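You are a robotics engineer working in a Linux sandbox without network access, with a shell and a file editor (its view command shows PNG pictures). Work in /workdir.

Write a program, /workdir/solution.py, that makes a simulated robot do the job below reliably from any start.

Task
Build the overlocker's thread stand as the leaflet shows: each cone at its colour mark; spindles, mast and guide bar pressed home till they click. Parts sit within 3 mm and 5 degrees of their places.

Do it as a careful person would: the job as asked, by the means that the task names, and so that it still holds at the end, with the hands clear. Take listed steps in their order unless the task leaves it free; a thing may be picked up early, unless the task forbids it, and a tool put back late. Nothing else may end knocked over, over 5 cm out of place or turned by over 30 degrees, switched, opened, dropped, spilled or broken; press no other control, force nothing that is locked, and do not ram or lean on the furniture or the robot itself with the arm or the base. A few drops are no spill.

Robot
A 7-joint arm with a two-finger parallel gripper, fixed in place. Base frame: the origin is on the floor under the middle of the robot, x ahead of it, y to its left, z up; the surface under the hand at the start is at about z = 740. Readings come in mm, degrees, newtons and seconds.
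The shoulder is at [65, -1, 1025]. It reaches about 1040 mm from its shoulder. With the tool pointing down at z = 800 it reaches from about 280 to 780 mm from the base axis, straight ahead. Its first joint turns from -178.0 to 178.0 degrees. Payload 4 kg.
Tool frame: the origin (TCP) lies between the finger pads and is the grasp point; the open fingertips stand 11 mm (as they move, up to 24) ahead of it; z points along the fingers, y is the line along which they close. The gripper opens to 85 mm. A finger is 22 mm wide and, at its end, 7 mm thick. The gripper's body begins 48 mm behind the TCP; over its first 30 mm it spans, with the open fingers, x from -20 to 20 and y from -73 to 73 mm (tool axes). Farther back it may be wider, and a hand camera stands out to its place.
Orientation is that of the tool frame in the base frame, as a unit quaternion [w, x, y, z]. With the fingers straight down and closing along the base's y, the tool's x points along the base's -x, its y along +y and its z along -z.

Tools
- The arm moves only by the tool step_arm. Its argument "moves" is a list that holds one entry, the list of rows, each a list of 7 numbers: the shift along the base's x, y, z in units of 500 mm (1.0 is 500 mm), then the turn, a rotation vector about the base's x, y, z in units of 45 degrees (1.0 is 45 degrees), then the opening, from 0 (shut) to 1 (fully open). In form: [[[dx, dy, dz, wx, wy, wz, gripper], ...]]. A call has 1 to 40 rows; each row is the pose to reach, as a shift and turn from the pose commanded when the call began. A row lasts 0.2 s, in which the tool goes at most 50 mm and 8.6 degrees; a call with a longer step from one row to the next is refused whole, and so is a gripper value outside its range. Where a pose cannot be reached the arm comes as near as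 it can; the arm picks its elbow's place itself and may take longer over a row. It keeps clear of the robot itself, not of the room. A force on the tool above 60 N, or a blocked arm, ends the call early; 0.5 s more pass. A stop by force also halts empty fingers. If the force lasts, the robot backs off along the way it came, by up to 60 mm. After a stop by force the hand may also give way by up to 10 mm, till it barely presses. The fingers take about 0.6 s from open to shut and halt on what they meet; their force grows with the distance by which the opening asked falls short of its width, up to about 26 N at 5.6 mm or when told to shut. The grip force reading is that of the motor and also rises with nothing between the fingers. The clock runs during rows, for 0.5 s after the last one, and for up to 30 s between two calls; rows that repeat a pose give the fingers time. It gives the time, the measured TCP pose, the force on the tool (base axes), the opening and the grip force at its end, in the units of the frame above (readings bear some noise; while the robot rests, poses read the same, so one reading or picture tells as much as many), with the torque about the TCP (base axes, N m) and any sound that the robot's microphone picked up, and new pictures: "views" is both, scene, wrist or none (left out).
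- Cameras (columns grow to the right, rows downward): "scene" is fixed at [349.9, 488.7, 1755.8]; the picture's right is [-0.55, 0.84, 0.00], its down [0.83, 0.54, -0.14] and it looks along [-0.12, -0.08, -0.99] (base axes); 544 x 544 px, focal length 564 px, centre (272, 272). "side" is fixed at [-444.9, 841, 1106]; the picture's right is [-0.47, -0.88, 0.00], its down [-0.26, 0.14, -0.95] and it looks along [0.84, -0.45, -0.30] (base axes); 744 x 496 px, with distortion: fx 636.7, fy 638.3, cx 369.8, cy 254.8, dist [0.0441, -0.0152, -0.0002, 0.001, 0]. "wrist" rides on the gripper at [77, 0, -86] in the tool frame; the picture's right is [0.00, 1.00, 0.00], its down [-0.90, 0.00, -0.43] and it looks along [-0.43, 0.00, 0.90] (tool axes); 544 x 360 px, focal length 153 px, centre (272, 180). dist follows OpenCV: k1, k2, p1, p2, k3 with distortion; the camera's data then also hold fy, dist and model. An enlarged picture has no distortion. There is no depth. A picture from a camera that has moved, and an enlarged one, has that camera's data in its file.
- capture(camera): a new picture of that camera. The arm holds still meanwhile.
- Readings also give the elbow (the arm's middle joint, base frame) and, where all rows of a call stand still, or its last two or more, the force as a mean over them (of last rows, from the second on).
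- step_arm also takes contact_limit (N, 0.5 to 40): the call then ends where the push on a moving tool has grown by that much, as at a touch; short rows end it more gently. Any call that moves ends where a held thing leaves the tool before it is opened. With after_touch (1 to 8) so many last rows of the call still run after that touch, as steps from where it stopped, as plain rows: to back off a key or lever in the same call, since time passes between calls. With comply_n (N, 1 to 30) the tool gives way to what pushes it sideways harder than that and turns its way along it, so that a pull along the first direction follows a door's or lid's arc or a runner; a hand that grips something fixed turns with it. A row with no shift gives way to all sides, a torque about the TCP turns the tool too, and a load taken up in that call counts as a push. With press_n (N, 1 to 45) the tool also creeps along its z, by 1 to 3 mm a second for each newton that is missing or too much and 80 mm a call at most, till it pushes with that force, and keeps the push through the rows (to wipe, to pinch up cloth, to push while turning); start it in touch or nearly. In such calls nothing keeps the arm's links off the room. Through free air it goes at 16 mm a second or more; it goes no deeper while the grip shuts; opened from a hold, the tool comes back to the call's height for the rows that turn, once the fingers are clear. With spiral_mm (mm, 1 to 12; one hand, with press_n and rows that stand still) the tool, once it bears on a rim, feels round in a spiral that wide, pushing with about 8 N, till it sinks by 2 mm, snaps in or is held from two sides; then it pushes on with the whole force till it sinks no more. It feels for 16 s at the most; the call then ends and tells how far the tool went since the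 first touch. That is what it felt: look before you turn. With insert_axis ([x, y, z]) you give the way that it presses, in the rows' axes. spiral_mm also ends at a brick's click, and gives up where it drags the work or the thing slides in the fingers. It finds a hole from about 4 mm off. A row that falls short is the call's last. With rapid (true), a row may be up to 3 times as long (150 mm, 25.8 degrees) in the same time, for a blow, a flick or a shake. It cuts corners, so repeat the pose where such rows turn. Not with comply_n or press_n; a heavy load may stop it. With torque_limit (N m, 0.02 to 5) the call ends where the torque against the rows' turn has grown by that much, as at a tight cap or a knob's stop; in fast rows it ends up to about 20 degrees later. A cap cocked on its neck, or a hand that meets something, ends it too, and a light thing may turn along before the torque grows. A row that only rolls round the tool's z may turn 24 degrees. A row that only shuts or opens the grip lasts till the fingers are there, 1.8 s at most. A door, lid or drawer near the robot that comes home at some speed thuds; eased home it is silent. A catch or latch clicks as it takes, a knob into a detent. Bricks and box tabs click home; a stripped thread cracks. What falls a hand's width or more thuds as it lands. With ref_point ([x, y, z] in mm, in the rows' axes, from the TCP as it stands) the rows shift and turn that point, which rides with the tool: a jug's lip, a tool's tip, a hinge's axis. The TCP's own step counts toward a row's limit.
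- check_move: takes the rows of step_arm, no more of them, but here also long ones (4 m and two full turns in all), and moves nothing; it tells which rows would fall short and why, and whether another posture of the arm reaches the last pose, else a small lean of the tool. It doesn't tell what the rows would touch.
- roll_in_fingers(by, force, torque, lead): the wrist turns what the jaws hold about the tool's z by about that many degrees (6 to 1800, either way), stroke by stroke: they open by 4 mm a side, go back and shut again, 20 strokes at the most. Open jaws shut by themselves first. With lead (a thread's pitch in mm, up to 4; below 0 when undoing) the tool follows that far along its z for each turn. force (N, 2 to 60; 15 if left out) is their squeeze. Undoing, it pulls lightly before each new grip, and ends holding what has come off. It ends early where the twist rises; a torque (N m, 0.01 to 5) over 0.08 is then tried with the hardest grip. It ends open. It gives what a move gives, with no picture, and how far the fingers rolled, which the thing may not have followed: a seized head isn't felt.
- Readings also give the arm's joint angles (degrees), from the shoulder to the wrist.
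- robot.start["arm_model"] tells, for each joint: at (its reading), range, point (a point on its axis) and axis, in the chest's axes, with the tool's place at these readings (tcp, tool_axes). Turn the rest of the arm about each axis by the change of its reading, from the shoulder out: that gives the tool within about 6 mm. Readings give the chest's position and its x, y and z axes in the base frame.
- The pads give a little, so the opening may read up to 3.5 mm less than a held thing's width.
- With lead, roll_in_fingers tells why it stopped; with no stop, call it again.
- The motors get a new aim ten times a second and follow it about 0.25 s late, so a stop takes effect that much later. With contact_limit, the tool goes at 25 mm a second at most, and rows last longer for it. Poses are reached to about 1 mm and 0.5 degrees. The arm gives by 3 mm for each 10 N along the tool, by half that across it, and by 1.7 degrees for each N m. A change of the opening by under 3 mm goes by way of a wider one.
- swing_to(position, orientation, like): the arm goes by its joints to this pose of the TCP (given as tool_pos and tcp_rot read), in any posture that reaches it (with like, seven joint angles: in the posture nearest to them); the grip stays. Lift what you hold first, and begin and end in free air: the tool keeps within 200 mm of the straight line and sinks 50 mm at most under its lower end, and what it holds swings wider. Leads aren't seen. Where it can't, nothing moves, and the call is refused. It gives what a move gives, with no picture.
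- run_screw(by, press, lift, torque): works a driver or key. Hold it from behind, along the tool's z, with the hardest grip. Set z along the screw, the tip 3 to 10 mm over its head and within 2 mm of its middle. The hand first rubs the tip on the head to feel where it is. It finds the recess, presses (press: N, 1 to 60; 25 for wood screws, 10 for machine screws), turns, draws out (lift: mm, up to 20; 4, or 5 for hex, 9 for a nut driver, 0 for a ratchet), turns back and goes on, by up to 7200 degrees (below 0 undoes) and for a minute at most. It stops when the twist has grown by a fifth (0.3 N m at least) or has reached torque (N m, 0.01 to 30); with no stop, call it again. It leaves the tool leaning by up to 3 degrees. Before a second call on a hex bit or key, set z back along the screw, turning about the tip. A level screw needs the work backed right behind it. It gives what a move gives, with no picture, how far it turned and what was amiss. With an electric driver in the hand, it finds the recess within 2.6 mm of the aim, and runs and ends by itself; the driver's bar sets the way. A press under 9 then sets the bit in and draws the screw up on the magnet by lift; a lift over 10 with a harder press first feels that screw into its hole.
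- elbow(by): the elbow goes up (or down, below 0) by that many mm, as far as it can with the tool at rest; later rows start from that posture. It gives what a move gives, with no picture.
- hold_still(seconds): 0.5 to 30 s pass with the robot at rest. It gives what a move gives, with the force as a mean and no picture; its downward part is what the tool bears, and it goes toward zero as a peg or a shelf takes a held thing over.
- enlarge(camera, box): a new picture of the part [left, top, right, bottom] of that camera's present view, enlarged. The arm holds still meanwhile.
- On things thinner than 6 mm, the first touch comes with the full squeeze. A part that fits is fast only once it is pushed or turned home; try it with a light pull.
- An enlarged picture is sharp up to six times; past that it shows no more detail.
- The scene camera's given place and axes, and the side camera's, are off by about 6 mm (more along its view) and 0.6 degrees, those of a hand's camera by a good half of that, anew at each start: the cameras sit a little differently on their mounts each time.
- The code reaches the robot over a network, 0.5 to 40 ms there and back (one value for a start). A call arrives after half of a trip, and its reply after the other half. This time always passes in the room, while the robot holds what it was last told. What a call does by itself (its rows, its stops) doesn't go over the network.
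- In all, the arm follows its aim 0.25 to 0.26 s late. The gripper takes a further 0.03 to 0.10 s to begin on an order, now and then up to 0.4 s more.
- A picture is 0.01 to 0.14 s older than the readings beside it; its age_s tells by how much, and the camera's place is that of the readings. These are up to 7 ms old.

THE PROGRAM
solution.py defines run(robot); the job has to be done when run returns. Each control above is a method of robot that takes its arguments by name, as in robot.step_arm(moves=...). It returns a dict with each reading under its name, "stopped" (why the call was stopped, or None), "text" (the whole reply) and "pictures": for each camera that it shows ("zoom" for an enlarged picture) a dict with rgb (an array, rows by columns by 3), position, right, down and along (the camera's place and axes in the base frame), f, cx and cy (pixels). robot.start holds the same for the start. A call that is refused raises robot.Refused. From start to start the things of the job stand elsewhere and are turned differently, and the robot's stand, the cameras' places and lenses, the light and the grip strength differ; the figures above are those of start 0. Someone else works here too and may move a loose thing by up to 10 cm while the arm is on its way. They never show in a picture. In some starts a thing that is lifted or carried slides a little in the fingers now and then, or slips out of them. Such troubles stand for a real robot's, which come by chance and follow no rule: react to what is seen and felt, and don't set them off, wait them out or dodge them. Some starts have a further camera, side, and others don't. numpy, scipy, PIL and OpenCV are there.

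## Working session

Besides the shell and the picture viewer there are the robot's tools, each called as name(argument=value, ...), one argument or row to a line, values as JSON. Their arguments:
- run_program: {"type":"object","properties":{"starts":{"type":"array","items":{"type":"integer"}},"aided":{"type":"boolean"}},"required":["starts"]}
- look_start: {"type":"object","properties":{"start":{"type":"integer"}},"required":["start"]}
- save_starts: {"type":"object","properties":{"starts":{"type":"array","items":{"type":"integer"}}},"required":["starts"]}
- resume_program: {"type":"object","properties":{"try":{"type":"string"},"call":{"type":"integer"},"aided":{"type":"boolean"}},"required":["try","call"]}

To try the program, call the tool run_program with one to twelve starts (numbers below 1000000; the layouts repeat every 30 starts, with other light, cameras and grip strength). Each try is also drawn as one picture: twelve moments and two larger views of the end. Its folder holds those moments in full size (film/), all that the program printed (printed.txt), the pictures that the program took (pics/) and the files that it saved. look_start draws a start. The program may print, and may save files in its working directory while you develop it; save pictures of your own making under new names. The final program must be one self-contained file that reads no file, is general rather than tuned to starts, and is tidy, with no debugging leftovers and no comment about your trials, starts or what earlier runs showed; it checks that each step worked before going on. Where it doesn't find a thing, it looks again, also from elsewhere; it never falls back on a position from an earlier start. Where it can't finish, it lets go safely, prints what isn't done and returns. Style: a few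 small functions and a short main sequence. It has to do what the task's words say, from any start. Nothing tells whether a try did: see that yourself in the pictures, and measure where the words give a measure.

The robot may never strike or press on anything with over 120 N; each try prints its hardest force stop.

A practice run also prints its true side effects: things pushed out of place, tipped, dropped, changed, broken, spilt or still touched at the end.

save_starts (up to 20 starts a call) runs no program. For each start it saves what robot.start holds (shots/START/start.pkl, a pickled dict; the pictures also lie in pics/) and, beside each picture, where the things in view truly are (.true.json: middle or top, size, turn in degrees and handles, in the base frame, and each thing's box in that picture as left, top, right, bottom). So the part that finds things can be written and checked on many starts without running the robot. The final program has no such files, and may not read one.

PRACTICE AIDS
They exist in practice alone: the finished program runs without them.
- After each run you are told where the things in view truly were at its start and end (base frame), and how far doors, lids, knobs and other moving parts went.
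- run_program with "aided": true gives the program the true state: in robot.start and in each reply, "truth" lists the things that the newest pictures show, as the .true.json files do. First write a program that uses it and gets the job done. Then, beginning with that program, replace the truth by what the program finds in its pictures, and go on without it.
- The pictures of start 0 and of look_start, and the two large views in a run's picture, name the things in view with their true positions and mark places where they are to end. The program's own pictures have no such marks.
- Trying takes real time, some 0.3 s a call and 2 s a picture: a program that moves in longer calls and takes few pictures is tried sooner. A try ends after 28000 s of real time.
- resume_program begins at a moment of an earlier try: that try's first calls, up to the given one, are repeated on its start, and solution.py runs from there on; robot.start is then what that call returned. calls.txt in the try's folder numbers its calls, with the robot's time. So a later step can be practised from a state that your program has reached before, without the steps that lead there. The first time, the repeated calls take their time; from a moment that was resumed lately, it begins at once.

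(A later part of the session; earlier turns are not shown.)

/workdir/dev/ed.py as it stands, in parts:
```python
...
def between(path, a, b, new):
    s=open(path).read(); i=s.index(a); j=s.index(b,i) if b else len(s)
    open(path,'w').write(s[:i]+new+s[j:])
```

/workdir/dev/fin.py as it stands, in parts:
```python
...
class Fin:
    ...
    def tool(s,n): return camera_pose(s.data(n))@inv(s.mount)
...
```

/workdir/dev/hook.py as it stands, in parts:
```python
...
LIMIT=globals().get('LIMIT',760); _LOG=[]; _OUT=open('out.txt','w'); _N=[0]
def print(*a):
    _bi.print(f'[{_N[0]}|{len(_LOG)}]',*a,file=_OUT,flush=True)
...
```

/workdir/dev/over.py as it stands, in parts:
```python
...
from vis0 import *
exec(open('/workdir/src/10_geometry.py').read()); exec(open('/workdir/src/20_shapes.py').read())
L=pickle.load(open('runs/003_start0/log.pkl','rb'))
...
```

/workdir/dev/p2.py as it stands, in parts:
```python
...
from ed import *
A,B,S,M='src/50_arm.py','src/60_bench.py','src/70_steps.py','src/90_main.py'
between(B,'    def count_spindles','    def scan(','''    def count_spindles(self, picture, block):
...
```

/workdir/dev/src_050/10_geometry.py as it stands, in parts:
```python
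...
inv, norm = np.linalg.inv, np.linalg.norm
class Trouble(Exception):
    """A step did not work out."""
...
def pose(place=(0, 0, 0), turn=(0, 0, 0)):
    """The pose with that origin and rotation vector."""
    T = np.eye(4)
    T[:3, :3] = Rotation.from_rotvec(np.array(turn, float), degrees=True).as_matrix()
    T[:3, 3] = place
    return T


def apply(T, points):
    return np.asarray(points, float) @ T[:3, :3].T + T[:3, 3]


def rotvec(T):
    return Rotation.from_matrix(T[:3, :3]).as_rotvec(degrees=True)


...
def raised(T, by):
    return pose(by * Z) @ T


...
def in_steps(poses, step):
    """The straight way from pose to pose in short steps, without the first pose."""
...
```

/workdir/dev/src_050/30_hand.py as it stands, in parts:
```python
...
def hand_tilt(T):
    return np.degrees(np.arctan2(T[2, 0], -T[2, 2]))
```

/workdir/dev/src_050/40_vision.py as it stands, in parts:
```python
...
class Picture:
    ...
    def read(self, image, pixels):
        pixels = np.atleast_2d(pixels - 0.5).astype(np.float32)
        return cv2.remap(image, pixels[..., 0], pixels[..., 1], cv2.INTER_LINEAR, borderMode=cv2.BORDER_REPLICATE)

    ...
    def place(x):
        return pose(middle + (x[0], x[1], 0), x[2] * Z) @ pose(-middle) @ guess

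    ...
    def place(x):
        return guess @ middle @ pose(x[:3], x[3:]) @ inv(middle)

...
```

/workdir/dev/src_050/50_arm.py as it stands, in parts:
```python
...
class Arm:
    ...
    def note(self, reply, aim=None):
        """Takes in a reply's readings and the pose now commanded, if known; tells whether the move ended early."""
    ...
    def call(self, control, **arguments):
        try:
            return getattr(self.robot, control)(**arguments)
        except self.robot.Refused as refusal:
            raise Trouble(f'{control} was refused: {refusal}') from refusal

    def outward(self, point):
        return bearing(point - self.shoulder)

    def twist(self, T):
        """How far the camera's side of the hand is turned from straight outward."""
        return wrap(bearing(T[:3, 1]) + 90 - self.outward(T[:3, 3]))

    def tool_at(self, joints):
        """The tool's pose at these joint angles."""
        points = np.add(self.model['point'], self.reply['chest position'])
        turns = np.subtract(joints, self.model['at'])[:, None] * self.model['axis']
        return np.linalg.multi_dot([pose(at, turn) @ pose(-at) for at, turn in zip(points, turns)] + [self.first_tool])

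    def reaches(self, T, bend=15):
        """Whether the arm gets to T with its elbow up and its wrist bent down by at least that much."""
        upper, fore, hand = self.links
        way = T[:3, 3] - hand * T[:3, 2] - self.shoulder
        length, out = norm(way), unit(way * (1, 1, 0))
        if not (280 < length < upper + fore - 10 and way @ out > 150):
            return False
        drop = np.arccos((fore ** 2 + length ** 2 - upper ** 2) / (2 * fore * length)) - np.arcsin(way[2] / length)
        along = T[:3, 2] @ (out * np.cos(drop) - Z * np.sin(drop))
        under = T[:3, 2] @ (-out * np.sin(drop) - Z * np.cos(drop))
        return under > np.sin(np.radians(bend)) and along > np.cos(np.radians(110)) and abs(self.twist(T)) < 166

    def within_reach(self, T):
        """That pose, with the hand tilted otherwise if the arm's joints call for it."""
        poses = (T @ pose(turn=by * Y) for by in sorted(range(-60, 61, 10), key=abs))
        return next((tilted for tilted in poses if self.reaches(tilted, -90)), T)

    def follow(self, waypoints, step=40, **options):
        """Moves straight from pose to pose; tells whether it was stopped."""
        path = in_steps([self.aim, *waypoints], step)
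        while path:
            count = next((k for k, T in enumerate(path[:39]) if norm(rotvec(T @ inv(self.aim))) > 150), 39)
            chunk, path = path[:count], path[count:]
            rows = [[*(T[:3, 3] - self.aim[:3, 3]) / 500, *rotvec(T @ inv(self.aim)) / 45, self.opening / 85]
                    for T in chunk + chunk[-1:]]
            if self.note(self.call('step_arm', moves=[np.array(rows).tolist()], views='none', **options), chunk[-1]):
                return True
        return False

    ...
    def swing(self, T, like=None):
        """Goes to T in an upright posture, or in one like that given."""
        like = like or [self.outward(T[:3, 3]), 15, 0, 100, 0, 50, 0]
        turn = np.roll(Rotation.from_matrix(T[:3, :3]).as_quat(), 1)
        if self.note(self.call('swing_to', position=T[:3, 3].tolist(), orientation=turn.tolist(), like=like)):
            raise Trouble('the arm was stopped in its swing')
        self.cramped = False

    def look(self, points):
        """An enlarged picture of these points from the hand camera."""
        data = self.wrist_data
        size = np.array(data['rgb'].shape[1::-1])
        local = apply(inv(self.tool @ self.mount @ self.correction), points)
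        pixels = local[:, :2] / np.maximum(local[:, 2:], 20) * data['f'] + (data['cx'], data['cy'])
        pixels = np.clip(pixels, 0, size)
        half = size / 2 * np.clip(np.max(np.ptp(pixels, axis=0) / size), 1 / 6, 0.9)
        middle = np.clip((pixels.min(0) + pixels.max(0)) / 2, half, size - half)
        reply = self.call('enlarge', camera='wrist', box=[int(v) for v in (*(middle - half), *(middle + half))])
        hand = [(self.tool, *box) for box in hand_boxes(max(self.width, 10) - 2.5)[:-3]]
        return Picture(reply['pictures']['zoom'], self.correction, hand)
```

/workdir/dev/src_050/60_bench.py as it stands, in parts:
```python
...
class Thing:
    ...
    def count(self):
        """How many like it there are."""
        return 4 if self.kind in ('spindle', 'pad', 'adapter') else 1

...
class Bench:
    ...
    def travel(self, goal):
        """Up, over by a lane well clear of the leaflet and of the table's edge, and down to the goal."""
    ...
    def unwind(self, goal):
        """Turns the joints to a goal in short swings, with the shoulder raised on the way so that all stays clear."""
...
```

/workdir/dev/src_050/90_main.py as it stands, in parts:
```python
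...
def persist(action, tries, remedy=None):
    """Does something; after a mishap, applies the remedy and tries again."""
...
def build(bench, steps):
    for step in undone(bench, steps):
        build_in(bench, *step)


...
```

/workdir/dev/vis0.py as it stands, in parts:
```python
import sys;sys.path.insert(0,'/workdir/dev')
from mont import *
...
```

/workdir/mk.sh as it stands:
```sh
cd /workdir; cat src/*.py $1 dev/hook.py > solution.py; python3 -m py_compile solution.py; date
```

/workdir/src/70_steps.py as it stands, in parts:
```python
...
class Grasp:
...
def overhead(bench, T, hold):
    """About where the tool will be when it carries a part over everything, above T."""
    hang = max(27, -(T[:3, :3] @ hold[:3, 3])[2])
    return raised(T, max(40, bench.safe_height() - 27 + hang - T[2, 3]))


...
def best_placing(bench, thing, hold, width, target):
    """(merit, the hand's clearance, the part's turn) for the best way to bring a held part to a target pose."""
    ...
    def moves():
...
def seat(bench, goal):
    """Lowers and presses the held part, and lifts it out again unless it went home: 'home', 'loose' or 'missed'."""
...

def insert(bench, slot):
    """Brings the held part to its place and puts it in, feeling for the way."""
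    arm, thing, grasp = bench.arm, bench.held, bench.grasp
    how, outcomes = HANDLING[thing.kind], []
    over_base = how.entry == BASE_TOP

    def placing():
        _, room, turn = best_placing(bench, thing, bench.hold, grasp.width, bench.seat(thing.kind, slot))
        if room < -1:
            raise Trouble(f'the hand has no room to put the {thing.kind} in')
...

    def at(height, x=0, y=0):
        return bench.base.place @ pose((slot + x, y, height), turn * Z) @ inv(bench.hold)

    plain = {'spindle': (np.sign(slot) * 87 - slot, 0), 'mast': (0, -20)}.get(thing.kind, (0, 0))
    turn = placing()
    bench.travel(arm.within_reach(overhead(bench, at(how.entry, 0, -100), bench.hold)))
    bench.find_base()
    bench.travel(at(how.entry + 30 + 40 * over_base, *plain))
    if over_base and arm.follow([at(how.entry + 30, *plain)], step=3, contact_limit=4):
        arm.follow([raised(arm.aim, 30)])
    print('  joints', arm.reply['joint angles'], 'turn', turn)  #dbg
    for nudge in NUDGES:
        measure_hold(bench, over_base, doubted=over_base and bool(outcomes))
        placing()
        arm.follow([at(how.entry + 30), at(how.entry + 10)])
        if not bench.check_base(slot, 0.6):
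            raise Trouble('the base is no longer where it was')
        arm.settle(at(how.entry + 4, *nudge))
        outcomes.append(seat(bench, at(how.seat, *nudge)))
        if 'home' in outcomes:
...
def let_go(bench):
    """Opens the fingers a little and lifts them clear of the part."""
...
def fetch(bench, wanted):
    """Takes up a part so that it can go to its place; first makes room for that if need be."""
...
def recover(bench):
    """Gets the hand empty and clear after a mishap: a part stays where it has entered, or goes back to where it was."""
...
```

```bash
cd /workdir; cat > dev/e17.py <<'E'
def prepare(b,left):
    arm=b.arm
    t=fetch(b,Thing('mast',b.seat('mast',0)))
    turn=best_placing(b,t,b.hold,b.grasp.width,b.seat('mast',0))[2]
    at=lambda h,x=0,y=0: b.base.place@pose((x,y,h),turn*Z)@inv(b.hold)
    J=lambda s: print(s,arm.reply['joint angles'],apply(inv(b.base.place),arm.tool[:3,3]),round(hand_tilt(arm.tool)),arm.reply['elbow'])
    def chk(Ts):
        rows=[[*(T[:3,3]-arm.aim[:3,3])/500,*rotvec(T@inv(arm.aim))/45,0] for T in Ts]
        r=arm.call('check_move',moves=[np.array(rows).tolist()]); print('CHECK',{k:v for k,v in r.items() if k!='pictures'})
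    J('picked')
    top=arm.within_reach(overhead(b,at(24,0,-100),b.hold))
    b.travel(top); J('overhead'); chk([at(94,0,-20),at(54,0,-20),at(24,0,-20),at(34),at(8)])
    b.travel(at(94,0,-20)); J('hover'); chk([at(54,0,-20),at(24,0,-20),at(34),at(8)])
    arm.follow([at(54,0,-20)],step=3,contact_limit=4); J('low')
    arm.follow([at(54),at(34)]); J('low2'); print(arm.reply['text'])
    arm.follow([at(94,0,-20)]); J('up')
    b.travel(raised(top,60)); J('top')
    j=arm.reply['joint angles']
    try:
        arm.swing(raised(top,60),[arm.outward(top[:3,3]),15,0,120,-np.sign(j[4])*90,-30,np.sign(j[4])*90]); J('swung')
    except Trouble as e: print(e)
    b.travel(top); J('top'); chk([at(94,0,-20),at(54,0,-20),at(24,0,-20),at(34),at(8)])
    global LIMIT; LIMIT=_N[0]+40
    insert(b,0); J('in'); let_go(b)
    return []
E
sh mk.sh dev/e17.py
```

```text
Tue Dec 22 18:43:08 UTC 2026
```

run_program(
  starts=[88],
  aided=true,
)

```text
start 88: the program ran to its end; ended at 80 s after 44 calls; force stops 0; side effects: none; picture: runs/052_start88/film.png
truly, at the start (base frame, mm): thread stand base middle [321.0, 470.0, 752.0], turned -39.0 degrees; felt pad middle [-53.0, 570.0, 744.0], turned -136.0 degrees; cone adapter middle [178.0, 479.0, 757.0], turned 135.0 degrees; yellow thread cone middle [479.0, 203.0, 794.0], turned 136.0 degrees; felt pad middle [22.0, 468.0, 744.0], turned 97.0 degrees; cone adapter middle [229.0, 429.0, 757.0], turned 135.0 degrees; red thread cone middle [189.0, 763.0, 794.0], turned -177.0 degrees; felt pad middle [75.0, 576.0, 744.0], turned 148.0 degrees; cone adapter middle [280.0, 378.0, 757.0], turned 135.0 degrees; black thread cone middle [161.0, 609.0, 794.0], turned -31.0 degrees; felt pad middle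 [97.0, 679.0, 744.0], turned 166.0 degrees; cone adapter middle [84.0, 410.0, 757.0], turned 152.0 degrees; white thread cone middle [463.0, 300.0, 794.0], turned 117.0 degrees; spindle middle [344.0, 187.0, 781.0], turned 135.0 degrees; spindle middle [378.0, 221.0, 781.0], turned 135.0 degrees; spindle middle [378.0, 153.0, 781.0], turned 135.0 degrees
truly, at the end (base frame, mm): thread stand base middle [321.0, 470.0, 752.0], turned -39.0 degrees; felt pad middle [-53.0, 570.0, 744.0], turned -136.0 degrees; cone adapter middle [178.0, 479.0, 757.0], turned 135.0 degrees; yellow thread cone middle [479.0, 203.0, 794.0], turned 136.0 degrees; felt pad middle [22.0, 468.0, 744.0], turned 97.0 degrees; cone adapter middle [229.0, 429.0, 757.0], turned 135.0 degrees; red thread cone middle [189.0, 763.0, 794.0], turned -177.0 degrees; felt pad middle [75.0, 576.0, 744.0], turned 148.0 degrees; cone adapter middle [280.0, 378.0, 757.0], turned 135.0 degrees; black thread cone middle [161.0, 609.0, 794.0], turned -31.0 degrees; felt pad middle [97.0, 679.0, 744.0], turned 166.0 degrees; cone adapter middle [84.0, 410.0, 757.0], turned 152.0 degrees; white thread cone middle [463.0, 300.0, 794.0], turned 117.0 degrees; spindle middle [344.0, 187.0, 781.0], turned 135.0 degrees; spindle middle [378.0, 221.0, 781.0], turned 135.0 degrees; spindle middle [378.0, 153.0, 781.0], turned 135.0 degrees
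```

```bash
cd /workdir; cut -c1-900 runs/051_start88/out.txt
```

```text
cut: runs/051_start88/out.txt: No such file or directory
```

```bash
cd /workdir; cut -c1-900 runs/052_start88/out.txt
```

```text
[9|3]   STRAIGHTEN [1.6, 45.1, -56.1, 101.8, 19.3, 41.3, 56.9]
[15|5]   leaflet 0.4009589
[27|11]   pick mast [  32.41 -205.95    5.  ] tilt -30 twist 53 w 14.0 14 room 6
[31|13]   aim mast 0.86 [-1.79  0.21  0.  ]
[39|13]   gripped 13.9 [0.8 0.9 0.3] 30.3 [95.8, 49.6, 6.1, 96.6, 16.2, 59.2, 27.8]
[40|13] picked [95.5, 46.7, 5.7, 96.5, 16.3, 61.9, 28.6] [ -77.88 -185.65   53.02] -30 [36.0, 306.8, 1311.7]
[41|13]      !! step_arm stopped in row 7: the held thing left the tool; the commanded pose is now the measured one
[41|13]   recover 0.1 [ -65.01 -114.01  129.12] stopped in row 7: the held thing left the tool; the commanded pose is now the measured one
[44|13]    truth after mast []
[44|13] Stopped: the fingers are empty. Not done: spindle, spindle, spindle, spindle, pad, pad, pad, pad, adapter, adapter, adapter, adapter, cone, cone, cone, cone, mast, bar
```

```bash
cd /workdir; sed -i 's/^def prepare(b,left):/def prepare(b,left):\n    persist(lambda: exp(b),4,lambda: recover(b)); return []\ndef exp(b):/' dev/e17.py; sh mk.sh dev/e17.py
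```

```text
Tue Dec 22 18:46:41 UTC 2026
```

run_program(
  starts=[88],
  aided=true,
)

```text
start 88: the program ran to its end; ended at 130 s after 90 calls; force stops 0; side effects: ts mast is still touched; picture: runs/053_start88/film.png
truly, at the start (base frame, mm): thread stand base middle [321.0, 470.0, 752.0], turned -39.0 degrees; felt pad middle [-53.0, 570.0, 744.0], turned -136.0 degrees; cone adapter middle [178.0, 479.0, 757.0], turned 135.0 degrees; yellow thread cone middle [479.0, 203.0, 794.0], turned 136.0 degrees; felt pad middle [22.0, 468.0, 744.0], turned 97.0 degrees; cone adapter middle [229.0, 429.0, 757.0], turned 135.0 degrees; red thread cone middle [189.0, 763.0, 794.0], turned -177.0 degrees; felt pad middle [75.0, 576.0, 744.0], turned 148.0 degrees; cone adapter middle [280.0, 378.0, 757.0], turned 135.0 degrees; black thread cone middle [161.0, 609.0, 794.0], turned -31.0 degrees; felt pad middle [97.0, 679.0, 744.0], turned 166.0 degrees; cone adapter middle [84.0, 410.0, 757.0], turned 152.0 degrees; white thread cone middle [463.0, 300.0, 794.0], turned 117.0 degrees; spindle middle [344.0, 187.0, 781.0], turned 135.0 degrees; spindle middle [378.0, 221.0, 781.0], turned 135.0 degrees; spindle middle [378.0, 153.0, 781.0], turned 135.0 degrees
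truly, at the end (base frame, mm): thread stand base middle [321.0, 470.0, 752.0], turned -39.0 degrees; felt pad middle [-53.0, 570.0, 744.0], turned -136.0 degrees; cone adapter middle [178.0, 479.0, 757.0], turned 135.0 degrees; yellow thread cone middle [479.0, 203.0, 794.0], turned 136.0 degrees; felt pad middle [22.0, 468.0, 744.0], turned 97.0 degrees; cone adapter middle [229.0, 429.0, 757.0], turned 135.0 degrees; red thread cone middle [189.0, 763.0, 794.0], turned -177.0 degrees; felt pad middle [75.0, 576.0, 744.0], turned 148.0 degrees; cone adapter middle [280.0, 378.0, 757.0], turned 135.0 degrees; black thread cone middle [161.0, 609.0, 794.0], turned -31.0 degrees; felt pad middle [97.0, 679.0, 744.0], turned 166.0 degrees; cone adapter middle [84.0, 410.0, 757.0], turned 152.0 degrees; white thread cone middle [463.0, 300.0, 794.0], turned 117.0 degrees; spindle middle [344.0, 187.0, 781.0], turned 135.0 degrees; spindle middle [378.0, 221.0, 781.0], turned 135.0 degrees; spindle middle [378.0, 153.0, 781.0], turned 135.0 degrees
CRASH olution.py", line 481, in call
    return getattr(self.robot, control)(**arguments)
           ~~~~~~~~~~~~~~~~~~~~~~~~~~~~^^^^^^^^^^^^^
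  File "solution.py", line 1907, in g
    if _N[0]>LIMIT: raise RuntimeError('watchdog')
                    ^^^^^^^^^^^^^^^^^^^^^^^^^^^^^^
RuntimeError: watchdog
```

```bash
cd /workdir; cut -c1-900 $(ls -d runs/*_start88 | tail -1)/out.txt
```

```text
[3|0]   STRAIGHTEN [42.4, -5.6, -30.2, 119.7, 6.6, 46.6, -26.2]
[15|5]   leaflet 0.40224755
[27|11]   pick mast [  29.89 -205.65    5.  ] tilt -30 twist 53 w 14.0 14 room 6
[31|13]   aim mast 0.86 [-0.04 -1.83  0.  ]
[37|13]   gripped 14.0 [ 0.5  0.1 -0.6] 29.7 [96.8, 49.3, 7.9, 97.4, 14.9, 57.9, 29.1]
[38|13] picked [96.6, 46.4, 7.5, 97.3, 15.0, 60.7, 29.8] [ -77.73 -186.37   53.16] -30 [27.7, 304.1, 1316.3]
[39|13] overhead [18.1, -22.7, -44.4, 134.9, 6.5, 2.5, -24.7] [   0.29 -124.43  373.76] 61 [-95.0, -58.9, 1410.3]
[40|13] CHECK {'stopped': None, 'text': 'every row is in reach', 'every row is in reach': '', 'truth': [{'name': 'thread stand base', 'centre': [321.0, 470.0, 752.0], 'size': [320.0, 80.0, 24.0], 'yaw': -39.0, 'tilt': 0, 'foot_top_z': [740.0, 764.0]}, {'name': 'felt pad', 'centre': [-53.0, 570.0, 744.0], 'size': [54.0, 51.0, 8.0], 'yaw': -136.0, 'tilt': 0, 'foot_top_z': [740.0, 748.0]}, {'name': 'cone adapter', 'centre': [178.0, 479.0, 757.0], 'size': [38.0, 36.0, 34.0], 'yaw': 135.0, 'tilt': 0, 'foot_top_z': [740.0, 774.0]}, {'name': 'yellow thread cone', 'centre': [479.0, 203.0, 794.0], 'size': [52.0, 49.0, 108.0], 'yaw': 136.0, 'tilt': 0, 'foot_top_z': [740.0, 848.0]}, {'name': 'felt pad', 'centre': [22.0, 468.0, 744.0], 'size': [54.0, 51.0, 8.0], 'yaw': 97.0, 'tilt': 0, 'foot_top_z': [740.0, 748.0]}, {'name': 'cone adapter', 'centre': [229.0, 429.0, 757.0], 'size': [38.0, 36.0, 34.0]
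[41|13] hover [-36.8, -13.2, -96.1, 131.8, -4.7, -12.7, -11.1] [  1.63 -42.56 329.86] 61 [-29.4, 51.7, 1434.3]
[42|13] CHECK {'stopped': None, 'text': "would fall short: row 2, 3, 4 (row 2: the arm would meet the robot's body; short by 30.0 mm and 0.0 degrees; another posture of the arm reaches the last pose)", 'would fall short': "row 2, 3, 4 (row 2: the arm would meet the robot's body; short by 30.0 mm and 0.0 degrees; another posture of the arm reaches the last pose)", 'truth': [{'name': 'thread stand base', 'centre': [321.0, 470.0, 752.0], 'size': [320.0, 80.0, 24.0], 'yaw': -39.0, 'tilt': 0, 'foot_top_z': [740.0, 764.0]}, {'name': 'felt pad', 'centre': [-53.0, 570.0, 744.0], 'size': [54.0, 51.0, 8.0], 'yaw': -136.0, 'tilt': 0, 'foot_top_z': [740.0, 748.0]}, {'name': 'cone adapter', 'centre': [178.0, 479.0, 757.0], 'size': [38.0, 36.0, 34.0], 'yaw': 135.0, 'tilt': 0, 'foot_top_z': [740.0, 774.0]}, {'name': 'yellow thread cone', 'centre': [479.0, 203.0, 794.0], 'size': [52.0, 49.0, 108.0], 'ya
[43|13] low [-105.0, -8.1, -172.8, 137.7, -31.3, -28.5, 18.7] [  0.88 -42.92 289.06] 60 [55.9, 64.6, 1443.9]
[44|13]      !! step_arm out of reach, approached as far as the arm can: row 1 (row 1: the arm would meet the robot's body; short by 20.0 mm and 0.0 degrees)
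[44|13] low2 [-105.0, -8.0, -172.8, 137.7, -31.4, -28.5, 18.7] [  0.82 -42.84 289.46] 61 [59.7, 61.2, 1442.0]
[44|13] clock: 90.7
tool_pos: [293.5, 436.3, 1029.7]
tcp_rot: [-0.216, 0.78, 0.37, 0.456]
wrist_force: [-0.3, -0.4, -0.7]
moment: [0.0, 0.0, 0.0]
grip_width: 14.0
grasp_force: 29.3
joint angles: [-105.0, -8.0, -172.8, 137.7, -31.4, -28.5, 18.7]
elbow: [59.7, 61.2, 1442.0]
out of reach, approached as far as the arm can: row 1 (row 1: the arm would meet the robot's body; short by 20.0 mm and 0.0 degrees)
joints allow a turn about the tool's z of: [190.0, 0.0]
chest position: [0.0, -0.1, 1024.8]
chest axes: [[1.0, 0.0, 0.0], [0.0, 1.0, 0.0], [0.0, 0.0, 1.0]]
[45|13] up [-100.1, -2.1, -168.6, 133.2, -47.5, -20.8, 36.3] [ -0.14 -43.88 329.06] 60 [45.2, 16.9, 1443.1]
[46|13] top [-64.2, 19.5, -155.3, 125.7, -106.7, -41.9, 96.5] [   0.2  -123.22  433.96] 60 [103.6, -130.9, 1421.9]
[46|13] swing_to was refused: it found no way there; nothing moved
[47|13] top [-65.9, 14.3, -152.7, 135.2, -89.5, -35.0, 75.5] [  -0.5  -123.79  372.56] 60 [85.7, -102.4, 1433.1]
[48|13] CHECK {'stopped': None, 'text': 'every row is in reach', 'every row is in reach': '', 'truth': [{'name': 'thread stand base', 'centre': [321.0, 470.0, 752.0], 'size': [320.0, 80.0, 24.0], 'yaw': -39.0, 'tilt': 0, 'foot_top_z': [740.0, 764.0]}, {'name': 'felt pad', 'centre': [-53.0, 570.0, 744.0], 'size': [54.0, 51.0, 8.0], 'yaw': -136.0, 'tilt': 0, 'foot_top_z': [740.0, 748.0]}, {'name': 'cone adapter', 'centre': [178.0, 479.0, 757.0], 'size': [38.0, 36.0, 34.0], 'yaw': 135.0, 'tilt': 0, 'foot_top_z': [740.0, 774.0]}, {'name': 'yellow thread cone', 'centre': [479.0, 203.0, 794.0], 'size': [52.0, 49.0, 108.0], 'yaw': 136.0, 'tilt': 0, 'foot_top_z': [740.0, 848.0]}, {'name': 'felt pad', 'centre': [22.0, 468.0,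 744.0], 'size': [54.0, 51.0, 8.0], 'yaw': 97.0, 'tilt': 0, 'foot_top_z': [740.0, 748.0]}, {'name': 'cone adapter', 'centre': [229.0, 429.0, 757.0], 'size': [38.0, 36.0, 34.0]
[49|14]   base [-0.09  0.61] 0.97 0.08
[51|14]   joints [-104.3, -7.9, -172.5, 137.4, -32.6, -27.9, 19.8] turn 0
[53|16]   hold [-0.53 -0.71  1.37] [-0.01 -0.01 -0.14] 0.87 0.87 14.0 
[54|16]      !! step_arm out of reach, approached as far as the arm can: row 1 (row 1: the arm would meet the robot's body; short by 19.0 mm and 0.0 degrees)
[55|17]   base [0. 0.] 0.0 0.01
[56|17]      !! step_arm out of reach, approached as far as the arm can: row 1 (row 1: the arm would meet the robot's body; short by 32.0 mm and 0.0 degrees)
[57|17]      !! step_arm out of reach, approached as far as the arm can: row 1 (row 1: the arm would meet the robot's body; short by 25.0 mm and 0.0 degrees)
[57|17]   down [ -0.75 -20.44  52.54] [-0.5 -0.2 -1.2]
[58|17]      !! step_arm out of reach, approached as far as the arm can: row 1 (row 1: the arm would meet the robot's body; short by 13.0 mm and 0.0 degrees)
[59|17]      !! step_arm out of reach, approached as far as the arm can: row 1 (row 1: the arm would meet the robot's body; short by 12.0 mm and 0.0 degrees)
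[60|17]      !! step_arm out of reach, approached as far as the arm can: row 1 (row 1: the arm would meet the robot's body; short by 12.0 mm and 0.0 degrees)
[61|17]      !! step_arm out of reach, approached as far as the arm can: row 1 (row 1: the arm would meet the robot's body; short by 14.0 mm and 0.0 degrees)
[62|17]      !! step_arm out of reach, approached as far as the arm can: row 1 (row 1: the arm would meet the robot's body; short by 12.0 mm and 0.0 degrees)
[63|17]      !! step_arm out of reach, approached as far as the arm can: row 1 (row 1: the arm would meet the robot's body; short by 12.0 mm and 0.0 degrees)
[64|17]      !! step_arm out of reach, approached as far as the arm can: row 1 (row 1: the arm would meet the robot's body; short by 12.0 mm and 0.0 degrees)
[65|17]      !! step_arm out of reach, approached as far as the arm can: row 1 (row 1: the arm would meet the robot's body; short by 12.0 mm and 0.0 degrees)
[66|17]      !! step_arm out of reach, approached as far as the arm can: row 1 (row 1: the arm would meet the robot's body; short by 12.0 mm and 0.0 degrees)
[67|17]      !! step_arm out of reach, approached as far as the arm can: row 1 (row 1: the arm would meet the robot's body; short by 12.0 mm and 0.0 degrees)
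[68|17]      !! step_arm out of reach, approached as far as the arm can: row 1 (row 1: the arm would meet the robot's body; short by 12.0 mm and 0.0 degrees)
[69|17]      !! step_arm out of reach, approached as far as the arm can: row 1 (row 1: the arm would meet the robot's body; short by 13.0 mm and 0.0 degrees)
[70|17]      !! step_arm out of reach, approached as far as the arm can: row 1 (row 1: the arm would meet the robot's body; short by 13.0 mm and 0.0 degrees)
[71|17]      !! step_arm out of reach, approached as far as the arm can: row 1 (row 1: the arm would meet the robot's body; short by 12.0 mm and 0.0 degrees)
[72|17]      !! step_arm out of reach, approached as far as the arm can: row 1 (row 1: the arm would meet the robot's body; short by 12.0 mm and 0.0 degrees)
[73|17]      !! step_arm out of reach, approached as far as the arm can: row 1 (row 1: the arm would meet the robot's body; short by 12.0 mm and 0.0 degrees)
[73|17]   press 15 [ -0.75 -20.44  52.54] [-0.2 -0.3 -1.5]
[74|17]      !! step_arm out of reach, approached as far as the arm can: row 5 (row 5: the arm would meet the robot's body; short by 4.0 mm and 0.0 degrees)
[75|17]      !! step_arm out of reach, approached as far as the arm can: row 1 (row 1: the arm would meet the robot's body; short by 19.0 mm and 0.0 degrees)
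[76|17]      !! step_arm out of reach, approached as far as the arm can: row 3 (row 3: the arm would meet the robot's body; short by 4.0 mm and 0.0 degrees)
[76|17]   FELT 26.2 [-0.1 -1.  -0.7] False
[79|19]   hold [-22.31  -0.17  15.16] [-0.01  0.62 -0.04] 0 0.75 14.0 SLID
[80|19]      !! step_arm out of reach, approached as far as the arm can: row 2 (row 2: the arm would meet the robot's body; short by 10.0 mm and 0.0 degrees)
[81|20]   base [ 0.08 -0.73] 1.0 0.04
[82|20]      !! step_arm out of reach, approached as far as the arm can: row 1 (row 1: the arm would meet the robot's body; short by 16.0 mm and 0.0 degrees)
[83|20]      !! step_arm out of reach, approached as far as the arm can: row 1 (row 1: the arm would meet the robot's body; short by 17.0 mm and 0.0 degrees)
[83|20]   down [ 1.3   0.5  44.09] [-0.5  0.  -1. ]
[86|20]   press 3 [ 0.83  0.14 39.3 ] [ 0.4 -0.5  0. ]
[87|20]      !! step_arm out of reach, approached as far as the arm can: row 1 (row 1: the arm would meet the robot's body; short by 12.0 mm and 0.0 degrees)
[87|20]   down [ 0.54  0.01 39.49] [ 1.   0.7 -0.7]
[89|20] Traceback (most recent call last):
  File "solution.py", line 1931, in run
    try: _run(_Rob(robot))
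         ~~~~^^^^^^^^^^^^^
  File "solution.py", line 1855, in run
    steps = prepare(bench, steps)  #dbg
  File "solution.py", line 1869, in prepare
    persist(lambda: exp(b),4,lambda: recover(b)); return []
    ~~~~~~~^^^^^^^^^^^^^^^^^^^^^^^^^^^^^^^^^^^^^
  File "solution.py", line 1798, in persist
    return action()
  File "solution.py", line 1869, in <lambda>
    persist(lambda: exp(b),4,lambda: recover(b)); return []
                    ~~~^^^
  File "solution.py", line 1893, in exp
    insert(b,0); J('in'); let_go(b)
    ~~~~~~^^^^^
  File "solution.py", line 1636, in insert
    outcomes.append(seat(bench, at(how.seat, *nudge)))
                    ~~~~^^^^^^^^^^^^^^^^^^^^^^^^^^^^^
  File "solution.py", line 1594, in seat
    press(bench, goal)
    ~~~~~^^^^^^^^^^^^^
  File "solution.py", line 1574, in press
    arm.follow([pose(0.6 * (goal - arm.tool)[:3, 3] * (1, 1, 0) - 1.4 * Z) @ arm.aim])
    ~~~~~~~~~~^^^^^^^^^^^^^^^^^^^^^^^^^^^^^^^^^^^^^^^^^^^^^^^^^^^^^^^^^^^^^^^^^^^^^^^^
  File "solution.py", line 523, in follow
    if self.note(self.call('step_arm', moves=[np.array(rows).tolist()], views='none', **options), chunk[-1]):
                 ~~~~~~~~~^^^^^^^^^^^^^^^^^^^^^^^^^^^^^^^^^^^^^^^^^^^^^^^^^^^^^^^^^^^^^^^^^^^^^^
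  File "solution.py", line 481, in call
    return getattr(self.robot, control)(**arguments)
           ~~~~~~~~~~~~~~~~~~~~~~~~~~~~^^^^^^^^^^^^^
  File "solution.py", line 1907, in g
    if _N[0]>LIMIT: raise RuntimeError('watchdog')
                    ^^^^^^^^^^^^^^^^^^^^^^^^^^^^^^
RuntimeError: watchdog
```

```bash
cd /workdir; cat dev/ed.py; cat > /tmp/p.py <<'E'
import sys; sys.path.insert(0,'/workdir/dev')
def sub(f,a,b):
    p='/workdir/src/'+f; s=open(p).read(); assert s.count(a)==1,(f,a,s.count(a)); open(p,'w').write(s.replace(a,b))
sub('50_arm.py','''    def follow(self, waypoints, step=40, **options):
''','''    def moves(self, path):
        """The rows that command these poses."""
        return [np.array([[*(T[:3, 3] - self.aim[:3, 3]) / 500, *rotvec(T @ inv(self.aim)) / 45, self.opening / 85]
                          for T in path]).tolist()]

    def can_follow(self, waypoints):
        """Whether a short way is in reach from the arm's present posture."""
        return 'fall short' not in self.call('check_move', moves=self.moves(waypoints))['text']

    def follow(self, waypoints, step=40, **options):
''')
sub('50_arm.py','''            rows = [[*(T[:3, 3] - self.aim[:3, 3]) / 500, *rotvec(T @ inv(self.aim)) / 45, self.opening / 85]
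                    for T in chunk + chunk[-1:]]
            if self.note(self.call('step_arm', moves=[np.array(rows).tolist()], views='none', **options), chunk[-1]):
''','''            reply = self.call('step_arm', moves=self.moves(chunk + chunk[-1:]), views='none', **options)
            if self.note(reply, chunk[-1]):
''')
sub('70_steps.py','''def insert(bench, slot):
''','''def come_down(bench, hover, guarded, way_on):
    """Brings the held part to hover over its place, in a posture from which the arm can go on to the seat."""
    arm = bench.arm
    for _ in range(3):
        bench.travel(raised(hover, 40 * guarded))
        if guarded and arm.follow([hover], step=3, contact_limit=4):
            arm.follow([raised(arm.aim, 30)])
        print('  joints', arm.reply['joint angles'])  #dbg
        if arm.can_follow(way_on):
            return
        arm.follow([raised(overhead(bench, hover, bench.hold), 50)])
        print('  UNTWIST', arm.reply['joint angles'], arm.tool[:3, 3])  #dbg
        arm.untwist()
        print('  ->', arm.reply['joint angles'], arm.tool[:3, 3])  #dbg
    raise Trouble(f'the arm does not reach the place of the {bench.held.kind}')


def insert(bench, slot):
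''')
sub('70_steps.py','''    bench.travel(at(how.entry + 30 + 40 * over_base, *plain))
    if over_base and arm.follow([at(how.entry + 30, *plain)], step=3, contact_limit=4):
        arm.follow([raised(arm.aim, 30)])
    print('  joints', arm.reply['joint angles'], 'turn', turn)  #dbg
''','''    come_down(bench, at(how.entry + 30, *plain), over_base, [at(how.entry + 30), at(how.seat - 3)])
''')
sub('50_arm.py','''    def look(self, points):
''','''    def untwist(self):
        """Comes back to the same pose with the shoulder, and if it can the wrist too, turned to mid-range."""
        shoulder, (elbow, *wrist) = [self.outward(self.tool[:3, 3]), 0, 0], self.reply['joint angles'][3:]
        for like in ([0, -20, 0], wrist):
            with contextlib.suppress(Trouble):
                return self.swing(self.tool, [*shoulder, elbow, *like])
            print('  refused', like)  #dbg

    def look(self, points):
''')
E
python3 /tmp/p.py; cat > dev/e18.py <<'E'
LIMIT=130
def prepare(b,left):
    persist(lambda:build(b,[left[16]]),4,lambda:recover(b))
    print('END',b.arm.reply['joint angles'])
    return []
def inspect(b): pass
E
sh mk.sh dev/e18.py
```

```text
def sub(path, old, new, count=1):
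    s=open(path).read()
    assert s.count(old)>=1, (path, old[:60])
    open(path,'w').write(s.replace(old,new,count))
def between(path, a, b, new):
    s=open(path).read(); i=s.index(a); j=s.index(b,i) if b else len(s)
    open(path,'w').write(s[:i]+new+s[j:])
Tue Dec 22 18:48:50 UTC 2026
```

run_program(
  starts=[88],
  aided=true,
)

```text
start 88: the program ran to its end; ended at 251 s after 149 calls; force stops 0; side effects: ts mast is still touched; picture: runs/054_start88/film.png
truly, at the start (base frame, mm): thread stand base middle [321.0, 470.0, 752.0], turned -39.0 degrees; felt pad middle [-53.0, 570.0, 744.0], turned -136.0 degrees; cone adapter middle [178.0, 479.0, 757.0], turned 135.0 degrees; yellow thread cone middle [479.0, 203.0, 794.0], turned 136.0 degrees; felt pad middle [22.0, 468.0, 744.0], turned 97.0 degrees; cone adapter middle [229.0, 429.0, 757.0], turned 135.0 degrees; red thread cone middle [189.0, 763.0, 794.0], turned -177.0 degrees; felt pad middle [75.0, 576.0, 744.0], turned 148.0 degrees; cone adapter middle [280.0, 378.0, 757.0], turned 135.0 degrees; black thread cone middle [161.0, 609.0, 794.0], turned -31.0 degrees; felt pad middle [97.0, 679.0, 744.0], turned 166.0 degrees; cone adapter middle [84.0, 410.0, 757.0], turned 152.0 degrees; white thread cone middle [463.0, 300.0, 794.0], turned 117.0 degrees; spindle middle [344.0, 187.0, 781.0], turned 135.0 degrees; spindle middle [378.0, 221.0, 781.0], turned 135.0 degrees; spindle middle [378.0, 153.0, 781.0], turned 135.0 degrees
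truly, at the end (base frame, mm): thread stand base middle [321.0, 470.0, 752.0], turned -39.0 degrees; felt pad middle [-53.0, 570.0, 744.0], turned -136.0 degrees; cone adapter middle [178.0, 479.0, 757.0], turned 135.0 degrees; yellow thread cone middle [479.0, 203.0, 794.0], turned 136.0 degrees; felt pad middle [22.0, 468.0, 744.0], turned 97.0 degrees; cone adapter middle [229.0, 429.0, 757.0], turned 135.0 degrees; red thread cone middle [189.0, 763.0, 794.0], turned -177.0 degrees; felt pad middle [75.0, 576.0, 744.0], turned 148.0 degrees; cone adapter middle [280.0, 378.0, 757.0], turned 135.0 degrees; black thread cone middle [161.0, 609.0, 794.0], turned -31.0 degrees; felt pad middle [97.0, 679.0, 744.0], turned 166.0 degrees; cone adapter middle [84.0, 410.0, 757.0], turned 152.0 degrees; white thread cone middle [463.0, 300.0, 794.0], turned 117.0 degrees; spindle middle [344.0, 187.0, 781.0], turned 135.0 degrees; spindle middle [378.0, 221.0, 781.0], turned 135.0 degrees; spindle middle [378.0, 153.0, 781.0], turned 135.0 degrees
CRASH olution.py", line 481, in call
    return getattr(self.robot, control)(**arguments)
           ~~~~~~~~~~~~~~~~~~~~~~~~~~~~^^^^^^^^^^^^^
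  File "solution.py", line 1916, in g
    if _N[0]>LIMIT: raise RuntimeError('watchdog')
                    ^^^^^^^^^^^^^^^^^^^^^^^^^^^^^^
RuntimeError: watchdog
```

```bash
cd /workdir; cut -c1-220 $(ls -d runs/*_start88 | tail -1)/out.txt | head -60
```

```text
[3|0]   STRAIGHTEN [41.6, -5.5, -31.1, 119.8, 6.6, 46.4, -26.2]
[15|5]   leaflet 0.39879602
[27|11] STEP ('mast', 0, None) ad ad ad ad ba bl co1 co2 co3 co0 ma pa pa pa pa sp sp sp sp
[27|11]   pick mast [  32.56 -206.42    5.  ] tilt -30 twist 53 w 14.0 14 room 6
[31|13]   aim mast 0.96 [-0.47 -1.1   0.  ]
[37|13]   gripped 14.4 [-0.2  1.1  0. ] 29.5 [95.6, 49.5, 6.1, 97.1, 16.3, 58.5, 28.3]
[40|14]   base [-1.39  0.28] 1.0 0.06
[42|14]   joints [-99.9, -8.0, -167.2, 137.1, -30.9, -26.9, 18.2]
[44|14]   UNTWIST [-74.0, 7.3, -147.7, 119.4, -108.1, -23.2, 101.2] [ 293.   436.6 1165.7]
[44|14]   refused [0, -20, 0]
[44|14]   refused [-108.1, -23.2, 101.2]
[44|14]   -> [-74.0, 7.3, -147.7, 119.4, -108.1, -23.2, 101.2] [ 293.   436.6 1165.7]
[46|14]   joints [-101.2, -8.0, -168.9, 137.1, -31.8, -27.1, 18.9]
[48|14]   UNTWIST [-74.6, 7.3, -148.4, 119.6, -107.7, -23.2, 100.7] [ 292.2  436.5 1165. ]
[48|14]   refused [0, -20, 0]
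[48|14]   refused [-107.7, -23.2, 100.7]
[48|14]   -> [-74.6, 7.3, -148.4, 119.6, -107.7, -23.2, 100.7] [ 292.2  436.5 1165. ]
[50|14]   joints [-101.8, -7.9, -169.4, 137.3, -31.5, -27.3, 18.8]
[52|14]   UNTWIST [-75.4, 7.4, -148.8, 119.6, -108.1, -22.8, 101.2] [ 293.7  435.4 1165.1]
[52|14]   refused [0, -20, 0]
[52|14]   refused [-108.1, -22.8, 101.2]
[52|14]   -> [-75.4, 7.4, -148.8, 119.6, -108.1, -22.8, 101.2] [ 293.7  435.4 1165.1]
[52|14] TROUBLE the arm does not reach the place of the mast
[52|14] Trying again: the arm does not reach the place of the mast.
[52|14]   recover 14.4 [  2.83 -43.62 424.88] None
[54|14]      !! step_arm out of reach, approached as far as the arm can: row 15 (row 15: joint 6, 7 at its end (1 is at the shoulder); short by 7.0 mm and 9.0 degrees)
[55|14]    truth after mast []
[55|14] TROUBLE the arm was stopped on its way
[55|14] Trying again: the arm was stopped on its way.
[55|14]   recover 14.4 [-47.39 -93.2  384.48] None
[56|14]   STRAIGHTEN [36.7, 49.9, -100.0, 63.4, -124.1, -117.1, 175.2]
[57|14]   REFUSED [34.1, 45.0, -97.7, 81.4, -130.8, -98.0, 136.3]
[58|14]      !! elbow out of reach, approached as far as the arm can: row 1
[59|14]   REFUSED [13.1, 32.1, -106.5, 93.3, -133.4, -76.8, 139.1]
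[60|14]      !! elbow out of reach, approached as far as the arm can: row 1
[61|14]   REFUSED [-31.3, 19.7, -128.8, 110.9, -141.0, -41.7, 145.7]
[62|14]      !! elbow out of reach, approached as far as the arm can: row 1
[62|14]   UNWIND [-39.9, 17.0, -132.7, 110.9, -148.3, -38.9, 152.6] [60, 60, 60, 60, 60, 60, 60]
[63|14]     [-24.8, 17.9, -119.6, 109.2, -130.2, -33.2, 135.0] [ 171.6  483.3 1193.2] [ 0.5  0.  -1.6]
[64|14]     [-19.4, 14.7, -110.6, 107.4, -122.7, -23.1, 126.4] [ 180.5  526.7 1226.5] [ 1.1  0.7 -0.3]
[65|14]     [-8.3, 14.8, -100.0, 105.5, -107.5, -17.0, 111.8] [ 173.3  562.7 1256.3] [ 0.2  0.2 -0.9]
[66|14]     [0.0, 11.5, -88.3, 103.9, -98.8, -6.2, 101.7] [ 149.7  590.2 1278.7] [-0.9 -1.  -1.2]
[67|14]     [9.7, 9.5, -76.7, 102.2, -92.4, 3.1, 94.8] [ 116.   606.3 1292.8] [ 1.  -1.4  2.9]
[68|14]     [18.8, 8.4, -67.0, 100.5, -73.8, 10.7, 76.1] [  78.8  610.8 1289.2] [-0.7  0.7 -2. ]
[69|14]     [28.8, 7.1, -56.0, 98.7, -61.2, 18.8, 63.2] [  47.8  605.3 1273.7] [ 0.1  0.5 -1.3]
[70|14]     [38.6, 5.8, -45.2, 96.9, -48.9, 26.8, 50.7] [  30.5  590.8 1249.8] [ 0.6  0.4 -1.4]
[71|14]     [47.7, 4.4, -34.9, 95.2, -37.1, 35.2, 38.3] [  31.8  567.1 1222.6] [-0.4 -1.5 -1.5]
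[72|14]     [58.1, 2.9, -23.0, 93.4, -25.3, 43.7, 26.2] [  52.3  537.4 1197.9] [ 0.   0.3 -0.2]
[73|14]     [58.6, 1.8, -21.8, 91.5, -11.9, 51.7, 12.3] [  93.   501.8 1181.4] [ 0.3 -0.4 -2. ]
[74|14]     [58.3, 0.5, -20.9, 89.5, 0.2, 59.9, 0.0] [ 147.2  460.8 1177.5] [-0.4 -0.2 -1.6]
[77|16]   hold [-1.55 -0.39  0.6 ] [-0.03  2.53 -0.09] 0.78 0.78 14.4 
[81|16]   set down mast 0.3943873959984785
[86|16]    truth after mast []
[86|16] STEP ('mast', 0, None) ad ad ad ad ba bl co1 co2 co3 co0 ma pa pa pa pa sp sp sp sp
[86|16]   pick mast [  34.24 -207.18    5.  ] tilt -30 twist 53 w 14.0 14 room 6
[90|18]   aim mast 0.92 [0.92 0.04 0.  ]
[98|18]   gripped 13.9 [-0.4  0.4  0. ] 30.0 [79.9, 51.5, -19.3, 96.7, 35.1, 65.4, 11.0]
[101|19]   base [-0.13  0.49] 1.0 0.06
[103|19]   joints [-101.6, -8.3, -170.6, 137.0, -35.2, -28.5, 21.4]
[105|19]   UNTWIST [-77.5, 6.9, -151.5, 120.1, -105.6, -23.6, 98.0] [ 292.5  436.1 1163.7]
```

```bash
cd /workdir; head -30 src/10_geometry.py; grep -n "def in_steps" -A14 src/10_geometry.py; cat > /tmp/p.py <<'E'
import sys; sys.path.insert(0,'/workdir/dev')
from ed import *
between('/workdir/src/50_arm.py','    def untwist(self):','    def look(self','')
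sub('/workdir/src/50_arm.py','''    def reaches(self, T, bend=15):
''','''    def posture(self, T, then):
        """Joint angles for T, with the elbow upright, from which the wrist comes to mid-range on the way to a pose."""
        def error(joints, goal):
            tool = self.tool_at(joints)
            return [*(tool - goal)[:3, 3], *5 * rotvec(tool @ inv(goal)), joints[2]]

        joints = [self.outward(then[:3, 3]), 15, 0, 110, 0, 40 if self.reaches(then, 0) else -40, self.twist(then)]
        for goal in in_steps([then, T], 15):
            joints = least_squares(error, joints, args=(goal,), xtol=1e-4).x
        return joints

    def reaches(self, T, bend=15):
''')
sub('/workdir/src/70_steps.py','        arm.untwist()\n','        bench.unwind(arm.posture(arm.tool, way_on[-1]))\n')
E
python3 /tmp/p.py; grep -n "least_squares" src/*.py | head -3; cat dev/env.py
```

```text
"""Builds the overlocker's thread stand: spindles, felt pads, adapters, cones, mast, guide bar.

Lengths are in mm, angles in degrees, poses are 4 x 4 matrices in the robot's base frame.
Parts are found by matching the edges of their shapes in the hand camera's pictures.
"""
import contextlib
import copy
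import functools
import itertools
from dataclasses import dataclass

import cv2
import numpy as np
from scipy import fft, ndimage
from scipy.spatial.transform import Rotation

TABLE = 740
X, Y, Z = np.eye(3)
inv, norm = np.linalg.inv, np.linalg.norm


class Trouble(Exception):
    """A step did not work out."""


class Lost(Trouble):
    """A part was searched for from all sides, in vain."""


def first(options):
78:def in_steps(poses, step):
79-    """The straight way from pose to pose in short steps, without the first pose."""
80-    path = []
81-    for last, T in itertools.pairwise(poses):
82-        shift, turn = T[:3, 3] - last[:3, 3], rotvec(T @ inv(last))
83-        count = int(max(norm(shift) / step, norm(turn) / 7)) + 1
84-        for k in range(1, count + 1):
85-            path.append(pose(turn=turn * k / count) @ last)
86-            path[-1][:3, 3] = last[:3, 3] + shift * k / count
87-    return path
88-
89-
90-def distinct(poses):
91-    return poses[:1] + [T for before, T in itertools.pairwise(poses) if abs(T - before).max() > 1e-3]
92-
src/50_arm.py:61:            joints = least_squares(error, joints, args=(goal,), xtol=1e-4).x
import sys,glob,time,json;sys.path.insert(0,'/workdir/dev')
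from mont import *
for f in sorted(glob.glob('/workdir/src/[1-8]*.py')): exec(compile(open(f).read(),f,'exec'))
np.set_printoptions(precision=2,suppress=True,linewidth=160)
def draw(im,pic,shape,T,col=(0,255,255),s=1):
    p,t=shape.outline(apply(inv(T),pic.camera[:3,3]));p=apply(T,p);p=p[pic.shows(p)]
    for u,v in pic.project(p)*s: cv2.circle(im,(int((u-.5)*16),int((v-.5)*16)),12,col,-1,cv2.LINE_AA,4)
def hand(l): return [(l['tool'],*b) for b in hand_boxes(l['width']-2.5)[:-3]]
def load(run):
    D=pickle.load(open(f'/workdir/runs/{run}/log.pkl','rb'))
    return D
def mount_of(D):
    s=D['start'];T=pose(s['tool_pos']);T[:3,:3]=Rotation.from_quat(np.roll(s['tcp_rot'],-1)).as_matrix()
    return inv(T)@camera_pose(s['pictures']['wrist'])
def calib(D):
    b=[t for t in D['start']['truth'] if 'base' in t['name']][0]
    B=pose([*b['centre'][:2],740],b['yaw']*Z)
    pics=[Picture(l['pic'],screens=hand(l)) for l in D['log'] if l['tag']=='cal']
    model=lambda x,p:(p.given@pose(x[:3],x[3:6]),B@pose(x[6:9],x[9]*Z))
    x,q,s=fit(pics,SHAPES['base'],model,[4,4,8,.5,.5,.5,10,10,2,2],8)
    return pose(x[:3],x[3:6]),model(x,pics[0])[1],x,q,s
def P(l):
    d=dict(l['pic']);d['rgb']=cv2.imdecode(d['jpg'],1);l['rgb']=d['rgb']
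    return Picture(d,l['C'],hand(l))
def overlay(l):
    p=P(l);im=l['rgb'].copy()
    if l['held']: draw(im,p,SHAPES[l['held']],l['tool']@l['hold'],(255,0,255))
    return im

def bench_of(l):
    b=Bench(None);b.room,b.white,b.marks,b.hold=l['room'],l['white'],l['marks'],l['hold']
    b.things=[Thing(t[0],t[1],t[4] if len(t)>4 else 1,t[2],t[3]) for t in l['things']];b.base=b.things[0];return b

def bench_near(L,i):
    while not L[i]['things']: i-=1
    return bench_of(L[i])
```

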